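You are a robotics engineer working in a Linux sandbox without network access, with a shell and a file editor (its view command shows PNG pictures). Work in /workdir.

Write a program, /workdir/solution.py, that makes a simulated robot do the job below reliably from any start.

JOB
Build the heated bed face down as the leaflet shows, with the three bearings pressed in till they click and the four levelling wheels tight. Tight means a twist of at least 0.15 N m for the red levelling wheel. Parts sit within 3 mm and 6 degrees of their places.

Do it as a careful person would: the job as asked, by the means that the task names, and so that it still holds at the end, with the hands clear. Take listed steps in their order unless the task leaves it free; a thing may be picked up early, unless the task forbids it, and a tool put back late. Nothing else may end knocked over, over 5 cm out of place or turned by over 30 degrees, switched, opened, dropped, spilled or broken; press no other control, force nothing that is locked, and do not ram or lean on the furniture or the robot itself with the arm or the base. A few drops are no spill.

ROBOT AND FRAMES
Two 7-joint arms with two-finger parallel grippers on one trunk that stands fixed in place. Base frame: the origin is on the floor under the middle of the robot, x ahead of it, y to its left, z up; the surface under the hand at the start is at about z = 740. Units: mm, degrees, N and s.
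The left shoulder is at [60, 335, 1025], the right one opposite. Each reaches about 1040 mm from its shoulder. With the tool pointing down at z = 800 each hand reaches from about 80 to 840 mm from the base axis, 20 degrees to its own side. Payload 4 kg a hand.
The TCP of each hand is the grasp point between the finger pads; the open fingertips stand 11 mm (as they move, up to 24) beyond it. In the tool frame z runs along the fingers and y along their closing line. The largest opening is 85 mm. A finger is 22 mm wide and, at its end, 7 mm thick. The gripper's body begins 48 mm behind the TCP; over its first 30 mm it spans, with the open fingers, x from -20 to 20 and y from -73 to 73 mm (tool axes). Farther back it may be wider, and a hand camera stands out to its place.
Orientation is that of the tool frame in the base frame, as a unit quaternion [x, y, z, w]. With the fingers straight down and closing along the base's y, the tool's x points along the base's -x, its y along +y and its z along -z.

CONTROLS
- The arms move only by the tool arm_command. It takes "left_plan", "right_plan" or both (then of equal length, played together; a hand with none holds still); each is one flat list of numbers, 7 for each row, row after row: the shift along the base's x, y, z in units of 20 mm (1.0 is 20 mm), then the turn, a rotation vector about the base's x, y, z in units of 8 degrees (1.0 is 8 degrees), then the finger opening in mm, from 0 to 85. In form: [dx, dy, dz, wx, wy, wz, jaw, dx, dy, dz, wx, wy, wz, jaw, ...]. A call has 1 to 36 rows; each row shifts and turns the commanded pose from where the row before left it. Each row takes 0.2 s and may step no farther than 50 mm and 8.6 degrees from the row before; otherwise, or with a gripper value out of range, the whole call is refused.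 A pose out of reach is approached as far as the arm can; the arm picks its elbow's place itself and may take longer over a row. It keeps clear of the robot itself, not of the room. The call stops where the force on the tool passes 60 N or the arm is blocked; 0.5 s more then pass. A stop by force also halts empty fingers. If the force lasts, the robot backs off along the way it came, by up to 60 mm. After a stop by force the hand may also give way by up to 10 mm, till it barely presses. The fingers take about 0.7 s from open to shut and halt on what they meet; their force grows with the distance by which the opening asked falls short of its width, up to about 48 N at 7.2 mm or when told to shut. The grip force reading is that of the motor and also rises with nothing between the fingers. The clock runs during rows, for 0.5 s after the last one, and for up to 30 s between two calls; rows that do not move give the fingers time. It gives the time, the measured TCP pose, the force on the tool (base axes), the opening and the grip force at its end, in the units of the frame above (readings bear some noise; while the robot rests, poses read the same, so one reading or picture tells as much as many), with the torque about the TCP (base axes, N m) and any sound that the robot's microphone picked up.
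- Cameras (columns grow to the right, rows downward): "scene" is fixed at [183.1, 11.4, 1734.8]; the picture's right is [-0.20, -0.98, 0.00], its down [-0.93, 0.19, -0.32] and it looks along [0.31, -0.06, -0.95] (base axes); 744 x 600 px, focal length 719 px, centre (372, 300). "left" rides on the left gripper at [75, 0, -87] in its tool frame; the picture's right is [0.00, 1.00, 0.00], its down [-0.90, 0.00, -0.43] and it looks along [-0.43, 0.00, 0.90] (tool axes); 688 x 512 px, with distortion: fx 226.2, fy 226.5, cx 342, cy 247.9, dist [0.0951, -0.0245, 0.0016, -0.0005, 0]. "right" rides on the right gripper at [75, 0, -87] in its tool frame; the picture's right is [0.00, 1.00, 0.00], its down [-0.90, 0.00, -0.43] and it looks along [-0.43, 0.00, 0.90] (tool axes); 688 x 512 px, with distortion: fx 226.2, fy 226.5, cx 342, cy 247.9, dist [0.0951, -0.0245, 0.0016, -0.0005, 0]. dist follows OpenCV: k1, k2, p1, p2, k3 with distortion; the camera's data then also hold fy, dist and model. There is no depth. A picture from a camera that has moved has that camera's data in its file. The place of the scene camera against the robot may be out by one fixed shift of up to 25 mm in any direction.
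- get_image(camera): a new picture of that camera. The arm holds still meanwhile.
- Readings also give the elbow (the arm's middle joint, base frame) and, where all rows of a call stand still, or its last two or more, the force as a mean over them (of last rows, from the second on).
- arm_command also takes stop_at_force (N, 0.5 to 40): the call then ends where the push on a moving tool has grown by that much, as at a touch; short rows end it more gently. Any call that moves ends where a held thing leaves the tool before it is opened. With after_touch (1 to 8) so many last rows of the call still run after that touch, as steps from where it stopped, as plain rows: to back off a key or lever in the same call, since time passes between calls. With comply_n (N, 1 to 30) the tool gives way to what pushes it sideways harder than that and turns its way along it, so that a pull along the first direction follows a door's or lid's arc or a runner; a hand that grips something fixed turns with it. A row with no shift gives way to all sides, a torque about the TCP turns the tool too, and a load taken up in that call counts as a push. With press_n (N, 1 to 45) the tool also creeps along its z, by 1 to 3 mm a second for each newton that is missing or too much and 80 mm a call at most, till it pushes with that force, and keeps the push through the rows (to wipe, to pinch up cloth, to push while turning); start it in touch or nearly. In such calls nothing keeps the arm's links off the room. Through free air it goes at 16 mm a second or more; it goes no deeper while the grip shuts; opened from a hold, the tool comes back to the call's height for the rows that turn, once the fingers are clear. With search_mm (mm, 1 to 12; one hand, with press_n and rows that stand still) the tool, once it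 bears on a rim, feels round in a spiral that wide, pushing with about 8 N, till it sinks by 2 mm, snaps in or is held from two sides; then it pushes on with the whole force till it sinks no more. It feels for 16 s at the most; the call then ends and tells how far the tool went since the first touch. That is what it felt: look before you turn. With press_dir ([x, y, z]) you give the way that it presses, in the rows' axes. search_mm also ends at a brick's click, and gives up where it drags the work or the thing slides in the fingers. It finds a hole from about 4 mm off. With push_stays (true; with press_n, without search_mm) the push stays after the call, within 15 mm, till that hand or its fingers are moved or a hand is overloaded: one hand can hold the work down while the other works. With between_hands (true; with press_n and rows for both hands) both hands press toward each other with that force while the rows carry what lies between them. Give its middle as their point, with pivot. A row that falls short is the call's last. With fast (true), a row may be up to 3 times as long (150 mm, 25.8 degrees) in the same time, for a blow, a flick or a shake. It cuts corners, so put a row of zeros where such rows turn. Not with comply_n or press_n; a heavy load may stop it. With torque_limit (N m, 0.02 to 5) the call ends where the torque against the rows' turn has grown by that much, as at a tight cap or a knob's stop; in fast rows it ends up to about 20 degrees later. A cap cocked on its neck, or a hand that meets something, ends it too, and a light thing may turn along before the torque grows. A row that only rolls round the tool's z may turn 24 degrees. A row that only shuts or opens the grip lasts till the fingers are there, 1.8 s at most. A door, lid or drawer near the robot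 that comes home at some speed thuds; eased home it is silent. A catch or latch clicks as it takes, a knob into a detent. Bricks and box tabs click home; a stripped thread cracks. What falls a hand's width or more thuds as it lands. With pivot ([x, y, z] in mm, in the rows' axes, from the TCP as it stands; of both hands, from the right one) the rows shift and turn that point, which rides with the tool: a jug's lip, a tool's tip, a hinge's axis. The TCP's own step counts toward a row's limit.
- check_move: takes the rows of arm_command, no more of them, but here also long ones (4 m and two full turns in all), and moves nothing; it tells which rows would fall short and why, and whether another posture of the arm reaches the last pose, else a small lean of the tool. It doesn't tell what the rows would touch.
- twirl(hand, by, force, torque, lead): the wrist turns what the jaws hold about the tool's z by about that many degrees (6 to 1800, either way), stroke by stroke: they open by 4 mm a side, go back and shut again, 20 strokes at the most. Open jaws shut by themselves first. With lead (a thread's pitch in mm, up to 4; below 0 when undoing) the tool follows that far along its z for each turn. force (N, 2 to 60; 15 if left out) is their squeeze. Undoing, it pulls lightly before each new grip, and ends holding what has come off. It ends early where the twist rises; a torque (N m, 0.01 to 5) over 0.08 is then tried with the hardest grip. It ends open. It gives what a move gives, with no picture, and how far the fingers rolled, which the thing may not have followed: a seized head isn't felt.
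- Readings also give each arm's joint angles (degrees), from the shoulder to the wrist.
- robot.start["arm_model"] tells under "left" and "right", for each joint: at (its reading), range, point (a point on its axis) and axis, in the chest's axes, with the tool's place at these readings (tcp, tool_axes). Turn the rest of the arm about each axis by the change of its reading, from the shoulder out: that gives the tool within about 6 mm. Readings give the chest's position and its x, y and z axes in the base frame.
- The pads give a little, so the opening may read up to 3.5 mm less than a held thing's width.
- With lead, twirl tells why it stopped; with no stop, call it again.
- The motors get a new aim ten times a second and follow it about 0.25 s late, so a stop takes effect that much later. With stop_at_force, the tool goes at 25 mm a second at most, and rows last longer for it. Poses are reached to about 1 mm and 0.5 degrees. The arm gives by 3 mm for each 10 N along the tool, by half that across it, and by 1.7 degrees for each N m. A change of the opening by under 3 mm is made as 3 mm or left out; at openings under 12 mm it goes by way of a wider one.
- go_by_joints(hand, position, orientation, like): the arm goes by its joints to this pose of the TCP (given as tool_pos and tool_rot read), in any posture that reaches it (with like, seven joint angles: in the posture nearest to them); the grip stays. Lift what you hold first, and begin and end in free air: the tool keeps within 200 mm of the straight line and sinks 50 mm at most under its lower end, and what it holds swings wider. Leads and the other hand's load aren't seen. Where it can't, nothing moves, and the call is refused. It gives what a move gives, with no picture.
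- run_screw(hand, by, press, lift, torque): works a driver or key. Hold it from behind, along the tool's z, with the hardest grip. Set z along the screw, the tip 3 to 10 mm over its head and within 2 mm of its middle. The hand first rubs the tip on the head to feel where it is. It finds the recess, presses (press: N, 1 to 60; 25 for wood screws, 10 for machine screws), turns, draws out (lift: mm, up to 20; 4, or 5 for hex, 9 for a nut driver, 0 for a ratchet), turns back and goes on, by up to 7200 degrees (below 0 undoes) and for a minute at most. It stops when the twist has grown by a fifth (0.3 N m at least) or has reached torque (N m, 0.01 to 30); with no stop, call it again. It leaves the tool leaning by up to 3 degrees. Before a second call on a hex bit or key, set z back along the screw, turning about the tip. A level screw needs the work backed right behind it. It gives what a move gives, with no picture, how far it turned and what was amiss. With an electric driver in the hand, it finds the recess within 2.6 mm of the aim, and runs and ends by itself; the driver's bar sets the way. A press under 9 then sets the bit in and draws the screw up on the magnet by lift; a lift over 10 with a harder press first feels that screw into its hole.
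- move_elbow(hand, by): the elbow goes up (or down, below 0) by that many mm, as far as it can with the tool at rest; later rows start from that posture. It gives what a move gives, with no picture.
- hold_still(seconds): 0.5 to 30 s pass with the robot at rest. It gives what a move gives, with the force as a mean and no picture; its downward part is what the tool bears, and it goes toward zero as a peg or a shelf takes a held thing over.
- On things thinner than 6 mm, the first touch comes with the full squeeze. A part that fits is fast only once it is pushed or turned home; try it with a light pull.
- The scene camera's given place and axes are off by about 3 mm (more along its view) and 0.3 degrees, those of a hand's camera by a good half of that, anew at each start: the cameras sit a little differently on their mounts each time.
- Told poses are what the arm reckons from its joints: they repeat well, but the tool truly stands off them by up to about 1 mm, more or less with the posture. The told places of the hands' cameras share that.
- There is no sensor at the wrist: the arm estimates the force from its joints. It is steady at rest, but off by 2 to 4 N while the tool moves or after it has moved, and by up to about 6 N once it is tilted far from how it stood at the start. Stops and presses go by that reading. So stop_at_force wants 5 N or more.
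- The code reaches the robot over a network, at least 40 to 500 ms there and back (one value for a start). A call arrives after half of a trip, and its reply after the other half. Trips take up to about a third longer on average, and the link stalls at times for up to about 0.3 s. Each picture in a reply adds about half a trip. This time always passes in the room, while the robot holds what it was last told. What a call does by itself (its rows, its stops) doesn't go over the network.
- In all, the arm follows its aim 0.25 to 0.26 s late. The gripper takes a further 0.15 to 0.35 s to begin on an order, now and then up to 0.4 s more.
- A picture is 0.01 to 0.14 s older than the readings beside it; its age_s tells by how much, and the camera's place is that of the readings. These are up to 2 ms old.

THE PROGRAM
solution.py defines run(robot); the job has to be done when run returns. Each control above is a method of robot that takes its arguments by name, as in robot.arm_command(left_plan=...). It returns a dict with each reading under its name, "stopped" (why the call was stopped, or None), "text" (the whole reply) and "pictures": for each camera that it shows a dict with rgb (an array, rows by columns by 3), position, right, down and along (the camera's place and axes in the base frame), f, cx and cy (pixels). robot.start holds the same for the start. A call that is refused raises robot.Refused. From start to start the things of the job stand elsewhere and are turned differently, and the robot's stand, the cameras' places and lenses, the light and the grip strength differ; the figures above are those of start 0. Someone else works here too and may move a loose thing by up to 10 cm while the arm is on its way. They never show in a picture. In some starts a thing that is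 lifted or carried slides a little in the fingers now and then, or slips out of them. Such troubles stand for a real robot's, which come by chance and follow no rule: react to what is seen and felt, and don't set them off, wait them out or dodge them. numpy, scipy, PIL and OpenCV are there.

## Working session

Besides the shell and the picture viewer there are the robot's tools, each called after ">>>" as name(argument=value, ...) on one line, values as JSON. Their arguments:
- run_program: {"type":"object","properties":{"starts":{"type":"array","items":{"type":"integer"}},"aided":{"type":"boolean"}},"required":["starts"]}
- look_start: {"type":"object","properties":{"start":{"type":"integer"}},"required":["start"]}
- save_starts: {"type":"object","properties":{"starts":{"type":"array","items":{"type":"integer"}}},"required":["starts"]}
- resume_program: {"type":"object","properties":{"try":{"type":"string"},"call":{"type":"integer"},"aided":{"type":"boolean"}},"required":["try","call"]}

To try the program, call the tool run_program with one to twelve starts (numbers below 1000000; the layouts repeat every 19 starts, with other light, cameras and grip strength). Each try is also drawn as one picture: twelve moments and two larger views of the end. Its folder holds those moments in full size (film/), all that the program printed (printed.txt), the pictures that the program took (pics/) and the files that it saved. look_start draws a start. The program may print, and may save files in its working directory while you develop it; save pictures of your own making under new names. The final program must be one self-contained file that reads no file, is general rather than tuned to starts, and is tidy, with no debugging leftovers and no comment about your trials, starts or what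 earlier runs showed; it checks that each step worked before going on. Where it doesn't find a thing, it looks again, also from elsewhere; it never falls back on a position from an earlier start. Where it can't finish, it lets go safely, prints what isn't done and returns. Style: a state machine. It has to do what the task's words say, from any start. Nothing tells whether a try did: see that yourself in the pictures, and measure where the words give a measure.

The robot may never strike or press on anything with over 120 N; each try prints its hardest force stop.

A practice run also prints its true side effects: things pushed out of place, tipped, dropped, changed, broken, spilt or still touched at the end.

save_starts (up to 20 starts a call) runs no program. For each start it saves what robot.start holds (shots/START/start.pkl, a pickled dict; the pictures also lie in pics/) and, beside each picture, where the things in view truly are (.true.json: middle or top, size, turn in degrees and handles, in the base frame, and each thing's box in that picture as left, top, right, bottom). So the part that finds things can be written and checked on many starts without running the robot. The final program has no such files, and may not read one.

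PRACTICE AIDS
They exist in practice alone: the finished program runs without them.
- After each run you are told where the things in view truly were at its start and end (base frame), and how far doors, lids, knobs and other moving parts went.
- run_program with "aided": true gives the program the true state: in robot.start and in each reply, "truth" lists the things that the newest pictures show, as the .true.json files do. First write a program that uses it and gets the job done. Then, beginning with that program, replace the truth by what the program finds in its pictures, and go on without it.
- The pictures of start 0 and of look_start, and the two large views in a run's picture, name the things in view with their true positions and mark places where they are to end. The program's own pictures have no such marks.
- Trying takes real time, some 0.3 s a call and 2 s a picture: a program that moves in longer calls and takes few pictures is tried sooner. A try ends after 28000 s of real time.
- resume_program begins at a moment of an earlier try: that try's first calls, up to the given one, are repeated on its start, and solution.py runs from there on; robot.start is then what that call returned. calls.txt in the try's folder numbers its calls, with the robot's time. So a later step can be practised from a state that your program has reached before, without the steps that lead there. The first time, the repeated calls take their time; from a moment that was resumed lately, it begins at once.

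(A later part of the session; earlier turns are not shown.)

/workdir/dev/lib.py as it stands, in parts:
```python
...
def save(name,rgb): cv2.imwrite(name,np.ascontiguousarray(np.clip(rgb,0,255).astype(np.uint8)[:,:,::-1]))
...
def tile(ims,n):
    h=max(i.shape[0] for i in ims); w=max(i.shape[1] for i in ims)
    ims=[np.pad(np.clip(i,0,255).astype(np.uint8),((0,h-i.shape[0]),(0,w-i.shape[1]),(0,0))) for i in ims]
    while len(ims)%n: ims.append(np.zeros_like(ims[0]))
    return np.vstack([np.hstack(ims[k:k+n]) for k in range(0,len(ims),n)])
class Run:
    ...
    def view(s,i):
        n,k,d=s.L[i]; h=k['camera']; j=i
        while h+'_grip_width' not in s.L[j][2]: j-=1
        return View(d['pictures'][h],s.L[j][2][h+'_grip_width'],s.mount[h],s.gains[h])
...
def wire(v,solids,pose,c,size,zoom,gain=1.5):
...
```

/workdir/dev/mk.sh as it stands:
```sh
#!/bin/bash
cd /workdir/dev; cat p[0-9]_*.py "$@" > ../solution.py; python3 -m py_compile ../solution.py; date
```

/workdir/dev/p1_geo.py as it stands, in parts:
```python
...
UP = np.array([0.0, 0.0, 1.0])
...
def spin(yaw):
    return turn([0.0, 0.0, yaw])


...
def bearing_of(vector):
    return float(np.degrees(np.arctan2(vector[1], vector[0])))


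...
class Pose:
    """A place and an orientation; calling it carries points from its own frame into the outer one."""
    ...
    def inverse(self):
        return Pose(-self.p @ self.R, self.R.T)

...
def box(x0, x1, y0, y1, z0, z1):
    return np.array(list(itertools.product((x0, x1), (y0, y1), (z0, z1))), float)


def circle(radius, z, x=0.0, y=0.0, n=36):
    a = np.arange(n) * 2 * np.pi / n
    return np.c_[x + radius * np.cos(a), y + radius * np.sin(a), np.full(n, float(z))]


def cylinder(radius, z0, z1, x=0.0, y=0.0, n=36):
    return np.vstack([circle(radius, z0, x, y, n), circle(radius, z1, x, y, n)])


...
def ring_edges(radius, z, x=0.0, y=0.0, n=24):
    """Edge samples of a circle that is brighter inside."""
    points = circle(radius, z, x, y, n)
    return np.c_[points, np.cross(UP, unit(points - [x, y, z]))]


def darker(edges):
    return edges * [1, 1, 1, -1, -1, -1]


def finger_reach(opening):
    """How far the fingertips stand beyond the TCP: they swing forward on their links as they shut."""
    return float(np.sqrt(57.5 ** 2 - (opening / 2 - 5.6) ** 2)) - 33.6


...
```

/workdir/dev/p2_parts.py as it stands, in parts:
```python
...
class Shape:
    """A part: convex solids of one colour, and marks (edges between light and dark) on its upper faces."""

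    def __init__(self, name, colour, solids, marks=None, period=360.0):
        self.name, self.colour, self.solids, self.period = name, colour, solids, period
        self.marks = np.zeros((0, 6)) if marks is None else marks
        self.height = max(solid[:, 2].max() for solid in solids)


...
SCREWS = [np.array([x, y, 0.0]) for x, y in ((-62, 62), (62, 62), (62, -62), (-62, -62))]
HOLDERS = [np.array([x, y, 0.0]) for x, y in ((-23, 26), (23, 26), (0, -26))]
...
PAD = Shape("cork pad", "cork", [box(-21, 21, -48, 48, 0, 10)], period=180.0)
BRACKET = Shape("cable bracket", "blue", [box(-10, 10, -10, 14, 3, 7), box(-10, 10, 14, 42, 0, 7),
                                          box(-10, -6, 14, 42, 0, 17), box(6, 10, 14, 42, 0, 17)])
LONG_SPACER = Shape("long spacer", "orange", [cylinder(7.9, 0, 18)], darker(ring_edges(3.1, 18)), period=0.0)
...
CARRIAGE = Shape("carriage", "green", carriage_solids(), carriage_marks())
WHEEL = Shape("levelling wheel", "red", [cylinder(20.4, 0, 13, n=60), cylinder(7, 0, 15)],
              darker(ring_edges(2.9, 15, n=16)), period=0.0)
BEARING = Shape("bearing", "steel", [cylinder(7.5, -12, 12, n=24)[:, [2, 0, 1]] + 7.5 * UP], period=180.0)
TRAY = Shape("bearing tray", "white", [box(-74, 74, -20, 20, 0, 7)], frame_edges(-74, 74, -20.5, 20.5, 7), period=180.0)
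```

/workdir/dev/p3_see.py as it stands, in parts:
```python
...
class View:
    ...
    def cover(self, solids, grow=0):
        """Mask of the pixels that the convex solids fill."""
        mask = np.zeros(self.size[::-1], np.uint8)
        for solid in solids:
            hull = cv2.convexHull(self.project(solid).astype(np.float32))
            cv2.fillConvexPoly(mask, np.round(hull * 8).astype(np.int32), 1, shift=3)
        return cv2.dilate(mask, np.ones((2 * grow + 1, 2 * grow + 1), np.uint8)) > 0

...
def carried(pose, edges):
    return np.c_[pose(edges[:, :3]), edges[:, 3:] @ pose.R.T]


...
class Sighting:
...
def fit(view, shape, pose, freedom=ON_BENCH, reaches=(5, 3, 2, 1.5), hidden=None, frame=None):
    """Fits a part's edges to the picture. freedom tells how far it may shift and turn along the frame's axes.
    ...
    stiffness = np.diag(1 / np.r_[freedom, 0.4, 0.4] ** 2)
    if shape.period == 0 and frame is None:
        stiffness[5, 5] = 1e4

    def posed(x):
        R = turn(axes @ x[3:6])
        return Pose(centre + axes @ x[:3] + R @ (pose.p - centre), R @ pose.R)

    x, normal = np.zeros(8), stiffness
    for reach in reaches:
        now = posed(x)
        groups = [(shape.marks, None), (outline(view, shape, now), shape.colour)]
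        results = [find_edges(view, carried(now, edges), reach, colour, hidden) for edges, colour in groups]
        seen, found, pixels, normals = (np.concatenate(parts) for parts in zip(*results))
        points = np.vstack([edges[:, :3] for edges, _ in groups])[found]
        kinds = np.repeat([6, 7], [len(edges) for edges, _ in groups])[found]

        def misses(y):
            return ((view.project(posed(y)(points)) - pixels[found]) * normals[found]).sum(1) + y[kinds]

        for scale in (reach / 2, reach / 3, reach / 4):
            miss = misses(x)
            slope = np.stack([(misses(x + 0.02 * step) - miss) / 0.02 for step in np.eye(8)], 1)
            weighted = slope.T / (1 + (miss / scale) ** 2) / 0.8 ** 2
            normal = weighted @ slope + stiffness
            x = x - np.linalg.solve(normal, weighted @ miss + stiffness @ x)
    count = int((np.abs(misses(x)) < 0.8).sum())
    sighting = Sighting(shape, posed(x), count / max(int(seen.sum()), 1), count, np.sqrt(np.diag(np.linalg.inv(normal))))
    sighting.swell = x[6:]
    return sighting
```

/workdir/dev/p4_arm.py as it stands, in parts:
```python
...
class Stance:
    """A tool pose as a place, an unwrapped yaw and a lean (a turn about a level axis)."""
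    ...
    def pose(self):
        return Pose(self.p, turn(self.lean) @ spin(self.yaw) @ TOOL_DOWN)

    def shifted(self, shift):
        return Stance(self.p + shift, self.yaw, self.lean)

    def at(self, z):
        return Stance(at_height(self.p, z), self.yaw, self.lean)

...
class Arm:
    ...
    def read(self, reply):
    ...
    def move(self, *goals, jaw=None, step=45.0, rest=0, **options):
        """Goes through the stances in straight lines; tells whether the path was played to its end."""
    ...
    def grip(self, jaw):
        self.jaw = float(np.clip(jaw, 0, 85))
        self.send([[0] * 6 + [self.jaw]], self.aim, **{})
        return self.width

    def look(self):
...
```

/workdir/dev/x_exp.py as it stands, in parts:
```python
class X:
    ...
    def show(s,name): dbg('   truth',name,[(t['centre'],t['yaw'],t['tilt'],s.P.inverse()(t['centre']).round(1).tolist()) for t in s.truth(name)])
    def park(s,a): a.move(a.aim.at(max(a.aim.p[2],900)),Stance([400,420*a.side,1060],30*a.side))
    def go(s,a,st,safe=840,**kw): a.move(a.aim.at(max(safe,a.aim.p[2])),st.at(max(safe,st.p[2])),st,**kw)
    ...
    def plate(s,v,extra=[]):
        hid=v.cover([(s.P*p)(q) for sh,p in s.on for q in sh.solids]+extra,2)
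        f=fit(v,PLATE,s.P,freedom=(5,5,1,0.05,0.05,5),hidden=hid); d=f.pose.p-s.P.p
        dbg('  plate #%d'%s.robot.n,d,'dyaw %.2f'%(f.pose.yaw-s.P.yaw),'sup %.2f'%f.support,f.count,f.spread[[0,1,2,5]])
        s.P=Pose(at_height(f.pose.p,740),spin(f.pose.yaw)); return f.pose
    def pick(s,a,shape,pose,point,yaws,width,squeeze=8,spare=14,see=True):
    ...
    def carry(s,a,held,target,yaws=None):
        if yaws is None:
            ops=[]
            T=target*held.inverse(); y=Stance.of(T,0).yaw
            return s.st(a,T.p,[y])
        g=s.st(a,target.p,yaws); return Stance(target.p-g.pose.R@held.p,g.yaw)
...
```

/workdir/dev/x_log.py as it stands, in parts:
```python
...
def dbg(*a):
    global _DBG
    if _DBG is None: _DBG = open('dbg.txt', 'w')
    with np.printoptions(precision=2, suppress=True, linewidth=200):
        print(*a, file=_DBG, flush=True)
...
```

View /workdir/tmp/a.png

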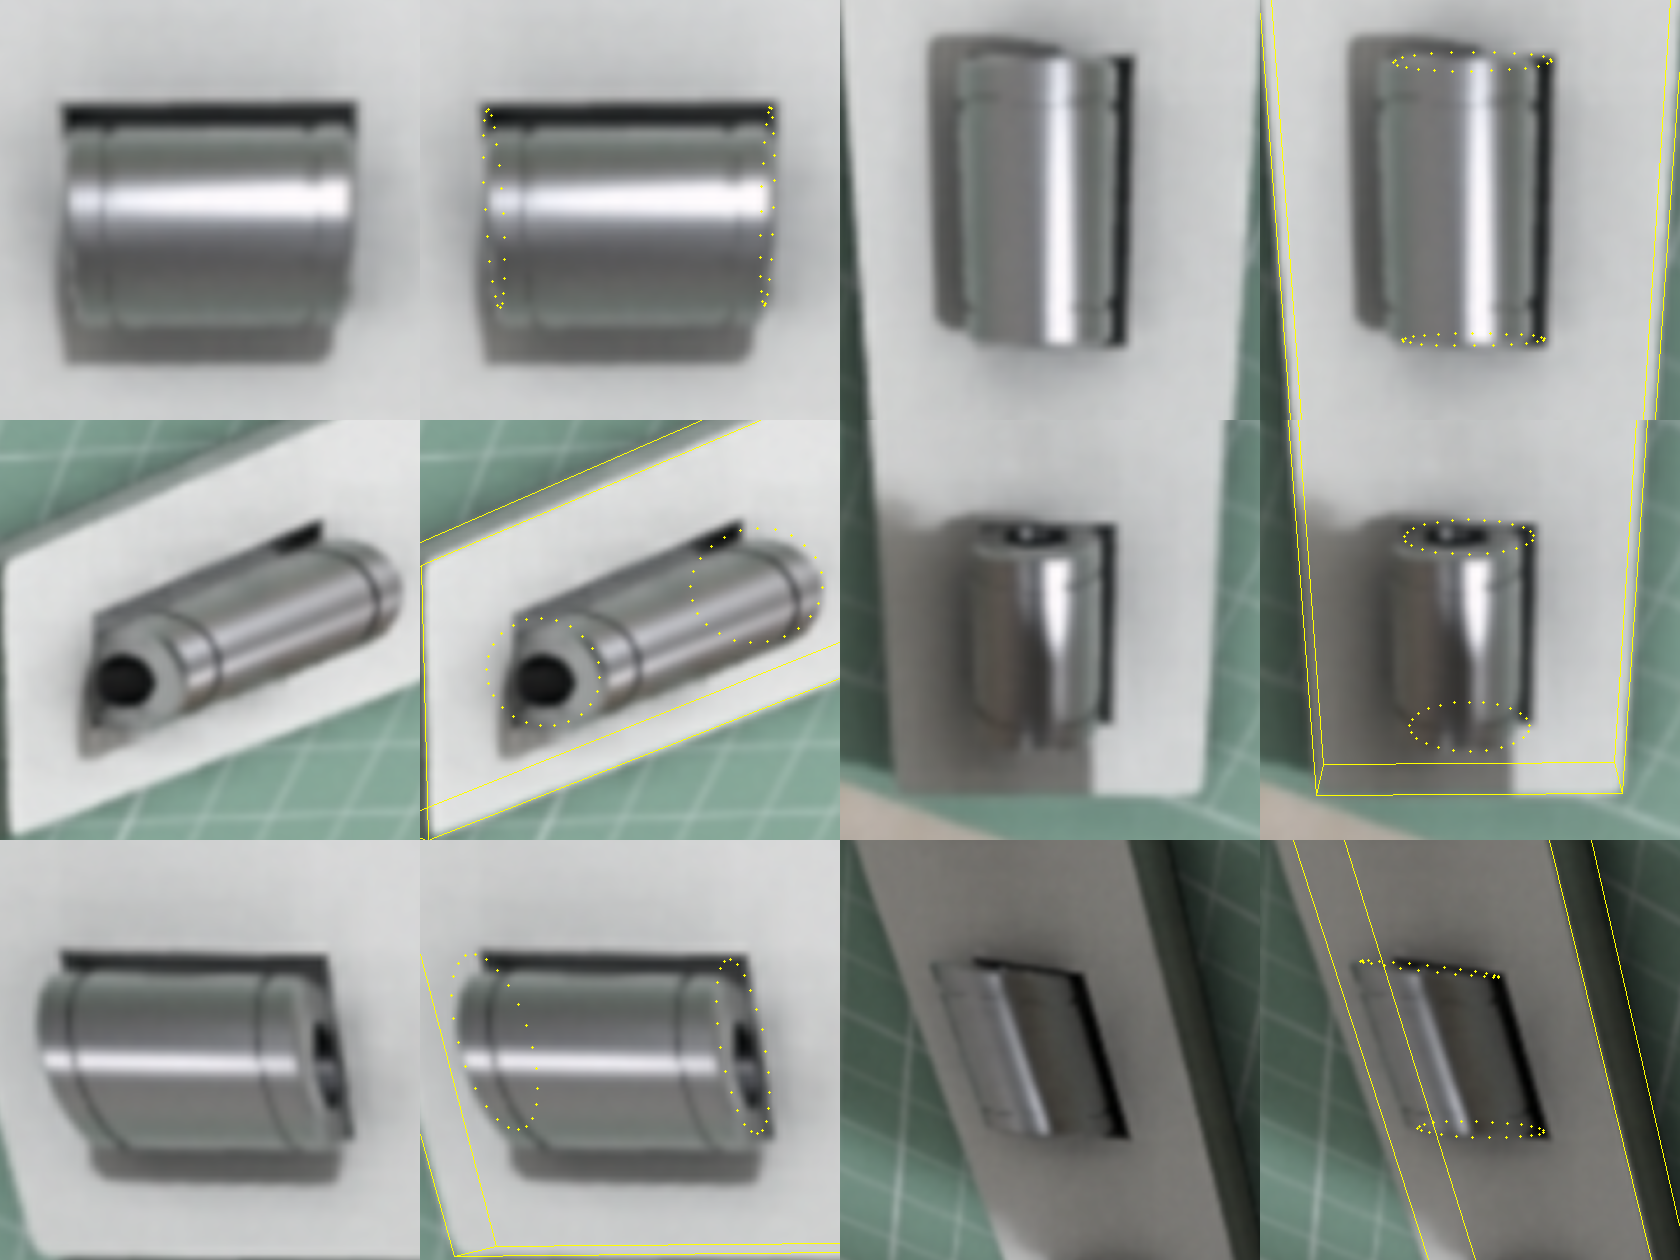

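```bash
cd /workdir/dev; sed -i 's/\[box(-74, 74, -20, 20, 0, 7)\], frame_edges(-74, 74, -20.5, 20.5, 7)/[box(-73, 73, -20, 20, 0, 9)], frame_edges(-73, 73, -20, 20, 9)/' p2_parts.py
cat > e3.py <<'E'
def run(robot):
    s=X(robot,Pose([576.82,24.97,740],spin(-92.14))); L,R=s.L,s.R; a=L; a.jaw=40
    s.on=[(PAD,Pose([x,0,3])) for x in (-30,30)]+[(LONG_SPACER,Pose(p+3*UP)) for p in SCREWS]+[(BRACKET,Pose(SCREWS[0])),(Shape('c','x',[box(-45,45,-43,43,21,24)]+[cylinder(10,21,24,*p[:2]) for p in SCREWS]),Pose([0,0,0]))]
    T=Pose([496.05,251.07,740],spin(-66.65))
    for k,(d,h) in enumerate(zip((-50,0,50),HOLDERS)):
        B=T*Pose([d,1.3,4.5])
        held=s.pick(a,BEARING,B,[0,0,5.7],(90,),24,see=False,spare=10); dbg('w',a.width)
        a.look()
        C=s.P*Pose([0,0,21])
        t=s.carry(a,held,C*Pose(h+5*UP)); s.go(a,t.shifted(UP*20)); v=a.look()
        f=fit(v,CARRIAGE,C,hidden=v.cover([(v.tool*held)(BEARING.solids[0])],2)); C=f.pose; dbg('carriage',C.p,C.yaw,f.support)
        t=s.carry(a,held,C*Pose(h+5*UP+[0,(0,1.5,0)[k],0]))
        a.move(t.shifted(UP*14)); a.move(t.shifted(UP*-3),step=1,stop_at_force=6); dbg('touch',a.measured.p-t.p,a.force); a.look(); s.show('bearing')
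        if k==0:
            for j in range(12):
                a.move(a.aim.shifted(UP*-1.5),stop_at_force=40); dbg('push',a.measured.p-t.p,a.force)
                if a.force[2]>45: break
        elif k==1:
            a.move(a.aim,press_n=45,rest=8); dbg('press',a.measured.p-t.p,a.force)
        else:
            a.grip(32); a.move(a.aim.shifted(UP*25)); a.look(); s.show('bearing'); a.grip(0)
            top=C(h+20*UP); g=Stance(top+UP*finger_reach(0),t.yaw)
            a.move(g.shifted(UP*12)); a.move(g.shifted(UP*-4),step=1,stop_at_force=6); dbg('touch',a.measured.p-g.p,a.force)
            a.move(a.aim,press_n=45,rest=8); dbg('press',a.measured.p-g.p,a.force)
        a.look(); s.show('bearing')
        if k<2: a.grip(32)
        a.move(a.aim.at(830)); a.look(); s.show('bearing'); s.show('plate')
    dbg('bearings done',s.robot.n)
    s.park(L); a=R
    held=s.pick(a,WHEEL,Pose([532,-175,740]),[0,0,4],(60,-60,120,-120),42)
    scr=SCREWS[2]; ys=lambda:[s.P.yaw+bearing_of(scr)]
    local=Pose(scr+24*UP)
    t=s.carry(a,held,s.P*local,ys()); s.go(a,t.shifted(UP*18)); v=a.look()
    P=s.plate(v,[(v.tool*held)(q) for q in WHEEL.solids]); t=s.carry(a,held,P*local,ys())
    a.move(t.shifted(UP*15.5)); dbg('err',a.measured.p-t.p)
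    a.move(a.aim.at(t.p[2]),step=1,stop_at_force=6); dbg('touch',a.measured.p-t.p,a.force,s.robot.n); a.look(); s.show('wheel')
    dbg('end',s.robot.n)
E
./mk.sh x_log.py x_exp.py e3.py
```

```text
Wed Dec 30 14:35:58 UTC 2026
```

>>> resume_program(try="008_start17", call=148, aided=true)

```text
start 17: the program ran to its end; ended at 300 s after 79 calls; force stops 0; side effects: pb wheel2 is still touched; picture: runs/009_start17/film.png
truly, at the start (base frame, mm): heated bed plate middle [578.0, 25.0, 759.0], turned -93.0 degrees; cork pad middle [647.0, -116.0, 745.0], turned -116.0 degrees; cork pad middle [733.0, -287.0, 745.0], turned -78.0 degrees; cable bracket middle [421.0, -144.0, 748.0], turned -178.0 degrees; short spacer middle [377.0, 190.0, 747.0], turned -126.0 degrees; long spacer middle [430.0, 26.0, 749.0], turned 133.0 degrees; long spacer middle [425.0, 249.0, 749.0], turned 2.0 degrees; long spacer middle [396.0, -12.0, 749.0], turned -100.0 degrees; bed carriage middle [677.0, 240.0, 751.0], turned -70.0 degrees; red levelling wheel middle [524.0, -277.0, 747.0], turned 155.0 degrees; red levelling wheel middle [634.0, -203.0, 747.0], turned -87.0 degrees; red levelling wheel middle [532.0, -175.0, 747.0], turned -48.0 degrees; red levelling wheel middle [735.0, -18.0, 747.0], turned -117.0 degrees; linear bearing middle [478.0, 298.0, 752.0], turned -67.0 degrees; linear bearing middle [498.0, 252.0, 752.0], turned -67.0 degrees; linear bearing middle [518.0, 206.0, 752.0], turned -67.0 degrees
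truly, at the end (base frame, mm): heated bed plate middle [582.0, 24.0, 759.0], turned -92.0 degrees; cork pad middle [583.0, 53.0, 748.0], turned -92.0 degrees; cork pad middle [581.0, -6.0, 748.0], turned -92.0 degrees; cable bracket middle [663.0, 82.0, 749.0], turned -93.0 degrees; short spacer middle [647.0, 82.0, 754.0], turned 109.0 degrees; long spacer middle [518.0, -36.0, 752.0], turned 77.0 degrees; long spacer middle [523.0, 87.0, 752.0], turned 72.0 degrees; long spacer middle [642.0, -41.0, 752.0], turned -107.0 degrees; bed carriage middle [583.0, 23.0, 772.0], turned -92.0 degrees; red levelling wheel middle [524.0, -277.0, 747.0], turned 155.0 degrees; red levelling wheel middle [634.0, -203.0, 747.0], turned -87.0 degrees; red levelling wheel middle [515.0, -34.0, 785.0], turned -125.0 degrees; red levelling wheel middle [735.0, -18.0, 747.0], turned -117.0 degrees; linear bearing middle [610.0, 45.0, 775.0], turned -92.0 degrees; linear bearing middle [608.0, -1.0, 775.0], turned -93.0 degrees; linear bearing middle [557.0, 25.0, 775.0], turned -92.0 degrees
```

```bash
cd /workdir; cut -c1-330 runs/009_start17/dbg.txt; tail -5 runs/009_start17/calls.txt
```

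```text
w 23.9
carriage [577.01  24.6  761.  ] -92.08808548689987 0.657185628742515
  #11 t=216.2 arm_command {'stop_at_force': 6} l [603.8, 46.5, 796.4] F [-1.6, -0.1, 6.2] T [0.15, 0.18, -0.06] w 23.9 | 
touch [ 0.33 -0.53  0.42] [-1.6 -0.1  6.2]
   truth bearing [([605.0, 47.0, 774.0], -92.0, 12, [-23.1, 27.3, 34.0]), ([498.0, 252.0, 752.0], -67.0, 11, [-223.9, -87.2, 12.0]), ([518.0, 206.0, 752.0], -67.0, 11, [-178.7, -65.5, 12.0])]
  #13 t=217.2 arm_command {'stop_at_force': 40} l [603.8, 46.4, 796.4] F [-2.8, 0.6, 9.3] T [0.14, 0.19, -0.06] w 23.9 | 
push [ 0.27 -0.56  0.41] [-2.8  0.6  9.3]
  #14 t=218.1 arm_command {'stop_at_force': 40} l [603.9, 46.4, 796.4] F [-3.3, 1.0, 10.7] T [0.13, 0.21, -0.06] w 23.9 | 
push [ 0.37 -0.56  0.41] [-3.3  1.  10.7]
  #15 t=218.9 arm_command {'stop_at_force': 40} l [604.0, 46.3, 796.3] F [-4.3, 1.8, 13.9] T [0.12, 0.24, -0.07] w 23.9 | 
push [ 0.47 -0.66  0.31] [-4.3  1.8 13.9]
  #16 t=219.7 arm_command {'stop_at_force': 40} l [604.2, 46.2, 796.3] F [-4.9, 1.9, 15.4] T [0.15, 0.23, -0.07] w 23.9 | 
push [ 0.67 -0.76  0.31] [-4.9  1.9 15.4]
  #17 t=220.5 arm_command {'stop_at_force': 40} l [604.3, 46.0, 796.3] F [-5.9, 2.4, 18.0] T [0.29, 0.28, -0.05] w 23.9 | 
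push [ 0.77 -0.96  0.31] [-5.9  2.4 18. ]
  #18 t=221.3 arm_command {'stop_at_force': 40} l [604.6, 46.1, 796.1] F [-5.4, 1.3, 19.5] T [0.32, 0.28, -0.07] w 23.9 | 
push [ 1.07 -0.86  0.11] [-5.4  1.3 19.5]
  #19 t=222.1 arm_command {'stop_at_force': 40} l [604.7, 46.1, 796.1] F [-6.7, 2.2, 22.6] T [0.31, 0.33, -0.07] w 23.9 | 
push [ 1.17 -0.86  0.11] [-6.7  2.2 22.6]
  #20 t=222.9 arm_command {'stop_at_force': 40} l [604.9, 46.0, 796.1] F [-7.0, 2.7, 24.2] T [0.3, 0.35, -0.05] w 23.9 | heard: snap
push [ 1.37 -0.96  0.11] [-7.   2.7 24.2]
  #21 t=223.8 arm_command {'stop_at_force': 40} l [605.1, 45.9, 796.0] F [-6.0, 2.9, 25.0] T [0.31, 0.34, -0.07] w 23.9 | 
push [ 1.57 -1.06  0.01] [-6.   2.9 25. ]
  #22 t=224.6 arm_command {'stop_at_force': 40} l [605.3, 45.8, 795.4] F [-7.2, 3.1, 27.2] T [0.34, 0.21, -0.11] w 23.9 | 
push [ 1.77 -1.16 -0.59] [-7.2  3.1 27.2]
  #23 t=225.4 arm_command {'stop_at_force': 40} l [605.5, 45.7, 795.3] F [-8.3, 3.7, 29.7] T [0.38, 0.24, -0.1] w 23.9 | 
push [ 1.97 -1.26 -0.69] [-8.3  3.7 29.7]
  #24 t=226.2 arm_command {'stop_at_force': 40} l [605.9, 45.4, 794.4] F [-6.8, 2.1, 29.1] T [0.34, 0.15, -0.11] w 23.9 | 
push [ 2.37 -1.56 -1.59] [-6.8  2.1 29.1]
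   truth bearing [([607.0, 46.0, 774.0], -92.0, 11, [-22.1, 29.4, 34.0]), ([498.0, 252.0, 752.0], -67.0, 11, [-223.9, -87.2, 12.0]), ([518.0, 206.0, 752.0], -67.0, 11, [-178.7, -65.5, 12.0])]
   truth bearing [([606.0, 46.0, 775.0], -92.0, 11, [-22.1, 28.4, 35.0]), ([498.0, 252.0, 752.0], -67.0, 11, [-223.9, -87.2, 12.0]), ([518.0, 206.0, 752.0], -67.0, 11, [-178.7, -65.5, 12.0])]
   truth plate [([579.0, 25.0, 759.0], -93.0, 0, [-0.1, 2.2, 19.0])]
w 23.9
carriage [578.88  23.73 761.  ] -92.46237165626587 0.5891238670694864
  #39 t=246.0 arm_command {'stop_at_force': 6} l [605.7, 0.2, 795.8] F [-2.9, -0.6, 4.2] T [0.01, -0.25, 0.09] w 23.9 | stopped in row 18 (left hand): the force on the tool changed by as much as was asked; the commanded pose now lies on the row's line, as far along as the tool got
touch [0.06 0.38 0.38] [-2.9 -0.6  4.2]
   truth bearing [([608.0, 46.0, 775.0], -92.0, 11, [-22.2, 30.4, 35.0]), ([606.0, 1.0, 774.0], -93.0, 12, [22.9, 30.1, 34.0]), ([518.0, 206.0, 753.0], -67.0, 11, [-178.7, -65.5, 13.0])]
  #41 t=248.6 arm_command {'press_n': 45} l [606.5, -0.1, 793.8] F [-15.6, 8.2, 45.1] T [0.28, 0.03, 0.02] w 23.9 | heard: snap
press [ 0.85  0.08 -1.62] [-15.6   8.2  45.1]
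   truth bearing [([608.0, 46.0, 775.0], -92.0, 11, [-22.2, 30.4, 35.0]), ([607.0, 0.0, 774.0], -93.0, 12, [23.8, 31.1, 34.0]), ([518.0, 206.0, 753.0], -67.0, 11, [-178.7, -65.5, 13.0])]
   truth bearing [([609.0, 46.0, 775.0], -92.0, 11, [-22.2, 31.4, 35.0]), ([607.0, 0.0, 775.0], -93.0, 11, [23.8, 31.1, 35.0]), ([518.0, 206.0, 753.0], -67.0, 11, [-178.7, -65.5, 13.0])]
   truth plate [([581.0, 24.0, 759.0], -92.0, 0, [0.8, 4.2, 19.0])]
w 23.9
carriage [581.74  24.   761.  ] -92.26390270876404 0.6577946768060836
  #56 t=268.0 arm_command {'stop_at_force': 6} l [556.1, 25.3, 795.2] F [-2.2, -0.4, 2.4] T [0.13, -0.29, 0.0] w 23.9 | stopped in row 17 (left hand): the force on the tool changed by as much as was asked; the commanded pose now lies on the row's line, as far along as the tool got
touch [-0.27 -0.27  0.07] [-2.2 -0.4  2.4]
   truth bearing [([609.0, 46.0, 775.0], -92.0, 11, [-22.2, 31.4, 35.0]), ([607.0, 0.0, 775.0], -93.0, 11, [23.8, 31.1, 35.0]), ([557.0, 26.0, 774.0], -92.0, 11, [-0.3, -19.8, 34.0])]
   truth bearing [([609.0, 46.0, 775.0], -92.0, 11, [-22.2, 31.4, 35.0]), ([607.0, 0.0, 775.0], -93.0, 11, [23.8, 31.1, 35.0]), ([557.0, 26.0, 774.0], -92.0, 11, [-0.3, -19.8, 34.0])]
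  #63 t=277.2 arm_command {'stop_at_force': 6} l [556.4, 25.7, 805.2] F [-0.7, -2.4, 2.8] T [0.47, 0.05, -0.02] w 0.0 | stopped in row 17 (left hand): the force on the tool changed by as much as was asked; the commanded pose now lies on the row's line, as far along as the tool got
touch [0.18 0.44 0.5 ] [-0.7 -2.4  2.8]
  #64 t=279.6 arm_command {'press_n': 45} l [557.0, 24.9, 804.8] F [-13.4, 7.5, 45.1] T [0.68, 0.3, -0.02] w 0.0 | heard: snap
press [ 0.78 -0.36  0.1 ] [-13.4   7.5  45.1]
   truth bearing [([610.0, 46.0, 775.0], -92.0, 11, [-22.3, 32.4, 35.0]), ([608.0, 0.0, 775.0], -93.0, 11, [23.8, 32.1, 35.0]), ([557.0, 25.0, 774.0], -92.0, 12, [0.7, -19.8, 34.0])]
   truth bearing [([610.0, 45.0, 775.0], -92.0, 11, [-21.3, 32.4, 35.0]), ([608.0, -1.0, 775.0], -93.0, 11, [24.8, 32.1, 35.0]), ([557.0, 25.0, 775.0], -92.0, 12, [0.7, -19.8, 35.0])]
   truth plate [([582.0, 23.0, 759.0], -92.0, 0, [1.8, 5.2, 19.0])]
bearings done 67
see #70 levelling wheel [ 531.55 -175.01  740.  ] -3.5739416406381907e-06 0.696969696969697
pick #73 w 40.9 38.5 F [-0.1  0.4  0.9] held [ 0.05 -0.11 25.65] [-2.31 -0.19 25.65] 0.44274809160305345
  plate #76 [ 0.49 -2.21  0.15] dyaw -0.47 sup 0.69 102 [0.19 0.06 0.16 0.12]
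err [ 0.46  0.08 15.11]
  #78 t=299.4 arm_command {'stop_at_force': 6} r [514.1, -34.5, 803.3] F [-1.7, 0.9, 0.9] T [-0.22, -0.02, 0.28] w 40.9 | stopped in row 6 (right hand): the force on the tool changed by as much as was asked; the commanded pose now lies on the row's line, as far along as the tool got
touch [ 0.46  0.48 13.71] [-1.7  0.9  0.9] 78
   truth wheel [([524.0, -277.0, 747.0], 155.0, 0, [301.9, -39.6, 7.0]), ([634.0, -203.0, 747.0], -87.0, 0, [222.9, 66.9, 7.0]), ([515.0, -34.0, 785.0], -125.0, 0, [59.5, -59.7, 45.0]), ([735.0, -18.0, 747.0], -117.0, 0, [33.5, 159.4, 7.0])]
end 79
223 296.5 s arm_command
224 296.6 s get_image
225 297.5 s arm_command
226 299.4 s arm_command
227 299.5 s get_image
```

```bash
cd /workdir/dev; cat > /tmp/s.py <<'E'
import sys; sys.path.insert(0,'/workdir/dev')
from lib import *
r=Run('/workdir/runs/009_start17'); r.mount={'left':np.array([-0.72,1.1,-0.7,0.04,-0.16,-0.01]),'right':np.array([-0.96,0.63,3.1,-0.24,-0.09,0.11])}
print(r.pics)
P=Pose([531.55,-175.01,740]); held=r.view(73).tool.inverse()*P
ims=[]
for i in (70,73,76):
    v=r.view(i); p=P if i<76 else v.tool*held
    ims+=[wire(v,[],p,[0,0,8],110,4,1.5),wire(v,WHEEL.solids+[circle(2.9,15)],p,[0,0,8],110,4,1.5)]
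for i in (6,9,12,25,28,58):
    if i in r.pics: ims.append(cv2.resize(r.view(i).rgb[190:410,232:452]*1.3,None,fx=2,fy=2,interpolation=cv2.INTER_CUBIC))
save('/workdir/tmp/a.png',tile(ims,4))
E
python3 /tmp/s.py
```

```text
[2, 5, 7, 9, 12, 25, 28, 30, 33, 35, 37, 40, 42, 45, 47, 50, 52, 54, 57, 60, 65, 67, 70, 73, 76, 79]
```

View /workdir/tmp/a.png

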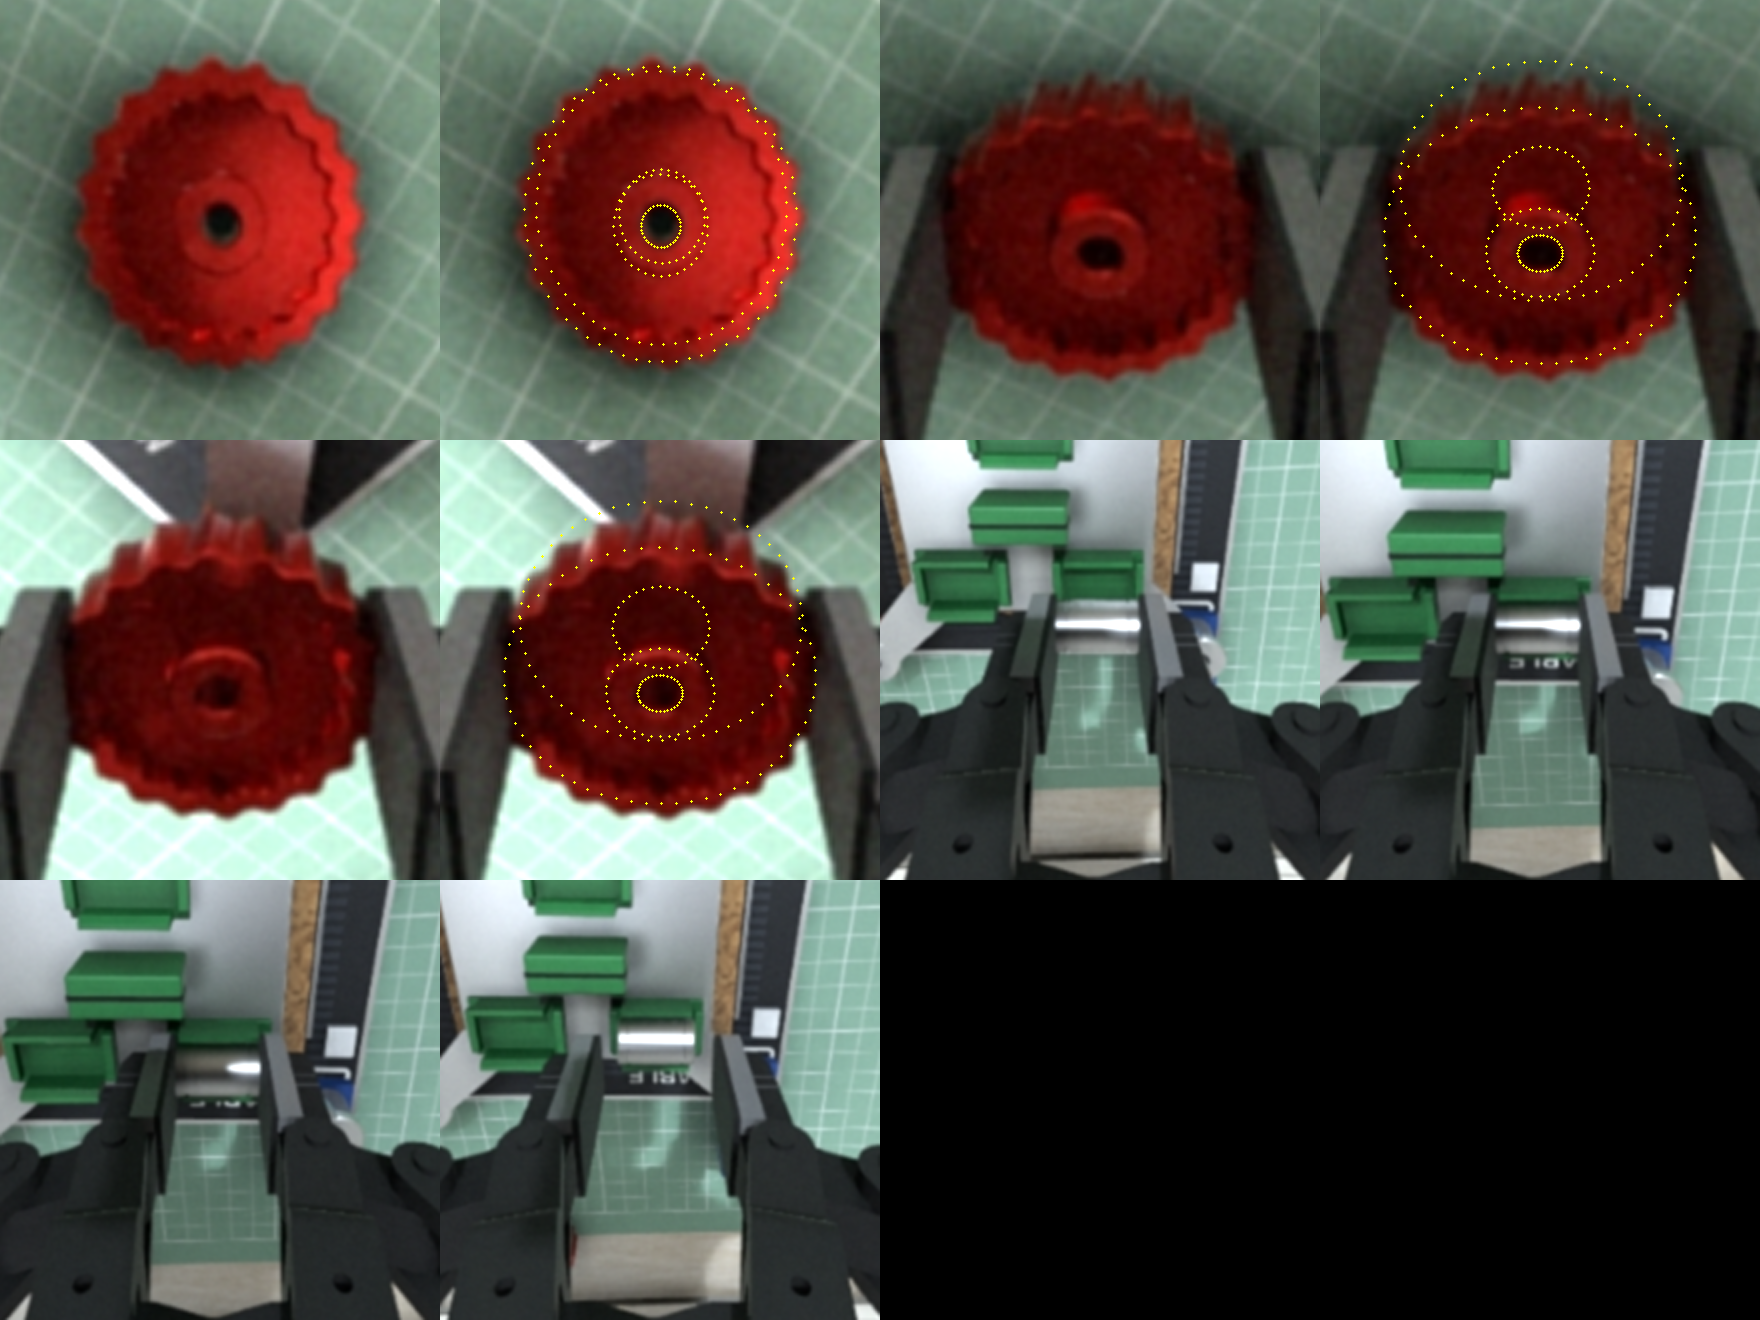

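```bash
cd /workdir/dev; python3 - <<'E'
s=open('p2_parts.py').read()
s=s.replace('[cylinder(20.4, 0, 13, n=60), cylinder(7, 0, 15)],\n              darker(ring_edges(2.9, 15, n=16)), period=0.0)','[cylinder(20.5, 3, 15, n=60), cylinder(7, 0, 15)],\n              darker(ring_edges(2.9, 15, n=16)), period=0.0, rough=0.7)')
s=s.replace('marks=None, period=360.0):','marks=None, period=360.0, rough=0.0):').replace('self.name, self.colour, self.solids, self.period = name, colour, solids, period','self.name, self.colour, self.solids, self.period, self.rough = name, colour, solids, period, rough')
open('p2_parts.py','w').write(s)
s=open('p3_see.py').read()
s=s.replace('''    x, normal = np.zeros(8), stiffness
    for reach in reaches:
        now''','''    slack = shape.rough * view.focal[0] / np.linalg.norm(centre - view.camera.p)
    x, normal = np.zeros(8), stiffness
    for reach in reaches:
        now''')
s=s.replace('carried(now, edges), reach, colour, hidden) for edges, colour in groups]','carried(now, edges), reach + slack, colour, hidden) for edges, colour in groups]')
s=s.replace('(1 + (miss / scale) ** 2) / 0.8 ** 2','(1 + (miss / (scale + 2 * slack)) ** 2) / 0.8 ** 2')
s=s.replace('np.abs(misses(x)) < 0.8)','np.abs(misses(x)) < 0.8 + slack)')
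open('p3_see.py','w').write(s)
E
cat > /tmp/s.py <<'E'
import sys; sys.path.insert(0,'/workdir/dev')
from lib import *
r=Run('/workdir/runs/009_start17'); r.mount={'left':np.array([-0.72,1.1,-0.7,0.04,-0.16,-0.01]),'right':np.array([-0.96,0.63,3.1,-0.24,-0.09,0.11])}
P=Pose([531.55,-175.01,740]); f=fit(r.view(70),WHEEL,P); print(f.pose.p,f.support,f.swell); held=r.view(73).tool.inverse()*f.pose; print(held.p)
for i in (73,76,79):
    v=r.view(i); f=fit(v,WHEEL,v.tool*held,freedom=(2,2,.01,.01,.01,.01),frame=v.tool.R); print((v.tool.inverse()*f.pose).p,f.support,f.swell)
E
python3 /tmp/s.py
cat > e4.py <<'E'
def run(robot):
    s=X(robot,Pose([581.8,23.4,740],spin(-92.2))); L,R=s.L,s.R; a=R; a.jaw=56
    s.on=[(PAD,Pose([x,0,3])) for x in (-30,30)]+[(LONG_SPACER,Pose(p+3*UP)) for p in SCREWS]+[(BRACKET,Pose(SCREWS[0])),(Shape('c','x',[box(-45,45,-43,43,21,24)]+[cylinder(10,21,24,*p[:2]) for p in SCREWS]),Pose([0,0,0]))]
    held=s.pick(a,WHEEL,Pose([532,-175,740]),[0,0,5],(60,-60,120,-120),42)
    scr=SCREWS[2]; ys=lambda:[s.P.yaw+bearing_of(scr)]
    local=Pose(scr+24*UP)
    t=s.carry(a,held,s.P*local,ys()); s.go(a,t.shifted(UP*18)); v=a.look()
    P=s.plate(v,[(v.tool*held)(q) for q in WHEEL.solids]); t=s.carry(a,held,P*local,ys())
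    a.move(t.shifted(UP*15.5))
    for j in range(4):
        e=a.measured.p-t.p
        if np.hypot(*e[:2])<0.35: break
        a.move(a.aim.shifted(-e*[1,1,0]))
    dbg('err',a.measured.p-t.p,t.p)
    a.move(a.aim.at(t.p[2]),step=1,stop_at_force=6); dbg('touch',a.measured.p-t.p,a.force,s.robot.n); a.look(); s.show('wheel')
    for k in range(3):
        r=s.robot.twirl(hand='right',by=360 if k==0 else 1800,force=15,torque=0.2,lead=0.8); a.read(r); dbg('twirl',a.measured.p-t.p,a.measured.yaw,r['right_joint angles'],[k for k in r if not k.startswith(('left','right'))]); a.look(); s.show('wheel'); s.show('plate')
    dbg('end',s.robot.n)
E
./mk.sh x_log.py x_exp.py e4.py; sed -n 212,220p ../runs/009_start17/calls.txt
```

```text
[ 531.46 -174.92  740.  ] 0.9820359281437125 [ 0.08 -0.04]
[ 0.18 -0.14 25.65]
[-0.94 -0.04 25.65] 0.88 [-0.11  1.16]
[-0.66 -0.23 25.65] 0.8333333333333334 [-0.14  0.85]
[-0.73 -0.23 25.65] 0.8253968253968254 [-0.22  0.91]
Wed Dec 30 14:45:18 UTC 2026
212 279.6 s arm_command
213 279.7 s get_image
214 280.6 s arm_command
215 280.7 s get_image
216 284.4 s arm_command
217 287.5 s arm_command
218 287.6 s get_image
219 290.0 s arm_command
220 291.9 s arm_command
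```

>>> resume_program(try="009_start17", call=217, aided=true)

```text
start 17: the program ran to its end; ended at 446 s after 21 calls; force stops 0; side effects: none; picture: runs/010_start17/film.png
truly, at the start (base frame, mm): heated bed plate middle [578.0, 25.0, 759.0], turned -93.0 degrees; cork pad middle [647.0, -116.0, 745.0], turned -116.0 degrees; cork pad middle [733.0, -287.0, 745.0], turned -78.0 degrees; cable bracket middle [421.0, -144.0, 748.0], turned -178.0 degrees; short spacer middle [377.0, 190.0, 747.0], turned -126.0 degrees; long spacer middle [430.0, 26.0, 749.0], turned 133.0 degrees; long spacer middle [425.0, 249.0, 749.0], turned 2.0 degrees; long spacer middle [396.0, -12.0, 749.0], turned -100.0 degrees; bed carriage middle [677.0, 240.0, 751.0], turned -70.0 degrees; red levelling wheel middle [524.0, -277.0, 747.0], turned 155.0 degrees; red levelling wheel middle [634.0, -203.0, 747.0], turned -87.0 degrees; red levelling wheel middle [532.0, -175.0, 747.0], turned -48.0 degrees; red levelling wheel middle [735.0, -18.0, 747.0], turned -117.0 degrees; linear bearing middle [478.0, 298.0, 752.0], turned -67.0 degrees; linear bearing middle [498.0, 252.0, 752.0], turned -67.0 degrees; linear bearing middle [518.0, 206.0, 752.0], turned -67.0 degrees
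truly, at the end (base frame, mm): heated bed plate middle [590.0, 13.0, 759.0], turned -101.0 degrees; cork pad middle [595.0, 44.0, 748.0], turned -100.0 degrees; cork pad middle [584.0, -16.0, 748.0], turned -101.0 degrees; cable bracket middle [679.0, 63.0, 749.0], turned -89.0 degrees; short spacer middle [663.0, 63.0, 754.0], turned 112.0 degrees; long spacer middle [541.0, 85.0, 752.0], turned 63.0 degrees; long spacer middle [639.0, -60.0, 752.0], turned -116.0 degrees; bed carriage middle [591.0, 13.0, 772.0], turned -101.0 degrees; red levelling wheel middle [524.0, -277.0, 747.0], turned 155.0 degrees; red levelling wheel middle [678.0, 31.0, 747.0], turned -139.0 degrees; red levelling wheel middle [517.0, -36.0, 772.0], turned -176.0 degrees; red levelling wheel middle [753.0, -37.0, 747.0], turned -58.0 degrees; linear bearing middle [621.0, 31.0, 775.0], turned -101.0 degrees; linear bearing middle [612.0, -15.0, 775.0], turned -101.0 degrees; linear bearing middle [565.0, 18.0, 775.0], turned -101.0 degrees; cross screwdriver middle [604.0, 467.0, 841.0], turned 0.0 degrees
```

```bash
cd /workdir; cut -c1-520 runs/010_start17/dbg.txt; tail -22 runs/010_start17/calls.txt
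```

```text
see #2 levelling wheel [ 531.55 -175.04  740.  ] 5.256706162584184e-06 0.9940476190476191
pick #5 w 40.9 38.6 F [-1.1  0.2 -0.1] held [ 0.11  0.54 26.7 ] [-0.88 -0.09 26.7 ] 0.8031496062992126
  plate #8 [ 0.5  -1.   -0.03] dyaw -0.34 sup 1.00 123 [0.09 0.08 0.26 0.07]
err [-0.61  0.46 15.24] [518.32 -36.26 790.68]
  #14 t=306.1 arm_command {'stop_at_force': 6} r [516.8, -36.4, 793.5] F [0.0, 0.0, 1.6] T [0.03, 0.15, 0.3] w 40.9 | stopped in row 16 (right hand): the force on the tool changed by as much as was asked; the commanded pose now lies on the row's line, as far along as the tool got
touch [-0.81 -0.34  2.84] [0.  0.  1.6] 14
   truth wheel [([634.0, -203.0, 747.0], -87.0, 0, [222.9, 61.6, 7.0]), ([517.0, -36.0, 775.0], -124.0, 0, [61.2, -62.6, 35.0])]
  #16 t=329.5 twirl {'hand': 'right', 'by': 360, 'force': 15, 'torque': 0.2, 'lead': 0.8} r [517.6, -36.1, 793.6] F [0.4, 1.1, 0.0] T [-0.11, 0.09, 0.23] w 60.8 | fingers rolled: 360.0 / strokes: 3
twirl [ 0.05 -0.01  3.09] -317.54646347665846 [52.2, 50.7, 34.9, 85.4, -32.8, 54.4, -145.3] ['stopped', 'text', 'time', 'chest position', 'chest axes', 'fingers rolled', 'strokes', 'truth', 'pictures']
   truth wheel [([634.0, -203.0, 747.0], -87.0, 0, [222.9, 61.6, 7.0]), ([518.0, -36.0, 774.0], -124.0, 0, [61.2, -61.6, 34.0]), ([735.0, -18.0, 747.0], -117.0, 0, [33.6, 154.3, 7.0])]
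   truth plate [([583.0, 23.0, 759.0], -92.0, 0, [-0.6, 0.7, 19.0])]
  #18 t=391.6 twirl {'hand': 'right', 'by': 1800, 'force': 15, 'torque': 0.2, 'lead': 0.8} r [516.1, -36.4, 793.0] F [1.3, 0.2, 1.1] T [-0.18, 0.2, 0.24] w 60.8 | fingers rolled: 750.0 / strokes: 5
twirl [-1.4  -0.31  2.45] -347.7120084716587 [55.7, 52.9, 42.7, 85.6, -40.5, 58.0, -169.8] ['stopped', 'text', 'time', 'chest position', 'chest axes', 'fingers rolled', 'strokes', 'truth', 'pictures']
   truth wheel [([634.0, -203.0, 747.0], -87.0, 0, [222.9, 61.6, 7.0]), ([517.0, -36.0, 772.0], -153.0, 0, [61.2, -62.6, 32.0])]
   truth plate [([584.0, 21.0, 759.0], -95.0, 0, [1.3, 1.8, 19.0])]
  #20 t=445.4 twirl {'hand': 'right', 'by': 1800, 'force': 15, 'torque': 0.2, 'lead': 0.8} r [515.6, -35.9, 793.5] F [-0.5, 1.1, 1.1] T [-0.25, 0.03, 0.12] w 60.8 | fingers rolled: 384.0 / strokes: 5 / stopped: the twist at the wrist rose to the torque asked for
twirl [-1.89  0.19  2.98] -190.44072327722444 [34.8, 46.9, 3.6, 84.7, -3.7, 48.5, -40.2] ['stopped', 'text', 'time', 'chest position', 'chest axes', 'fingers rolled', 'strokes', 'truth', 'pictures']
   truth wheel [([678.0, 31.0, 747.0], -139.0, 0, [-12.8, 95.2, 7.0]), ([517.0, -36.0, 772.0], -176.0, 0, [61.2, -62.6, 32.0])]
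   truth plate [([590.0, 13.0, 759.0], -101.0, 0, [9.0, 8.1, 19.0])]
end 21
217 287.5 s arm_command
218 288.8 s arm_command
219 288.9 s get_image
220 291.2 s arm_command
221 293.1 s arm_command
222 293.2 s get_image
223 294.7 s arm_command
224 297.8 s arm_command
225 297.9 s get_image
226 298.8 s arm_command
227 299.6 s arm_command
228 300.4 s arm_command
229 301.2 s arm_command
230 302.0 s arm_command
231 306.1 s arm_command
232 306.1 s get_image
233 329.5 s twirl
234 329.6 s get_image
235 391.6 s twirl
236 391.7 s get_image
237 445.4 s twirl
238 445.5 s get_image
```

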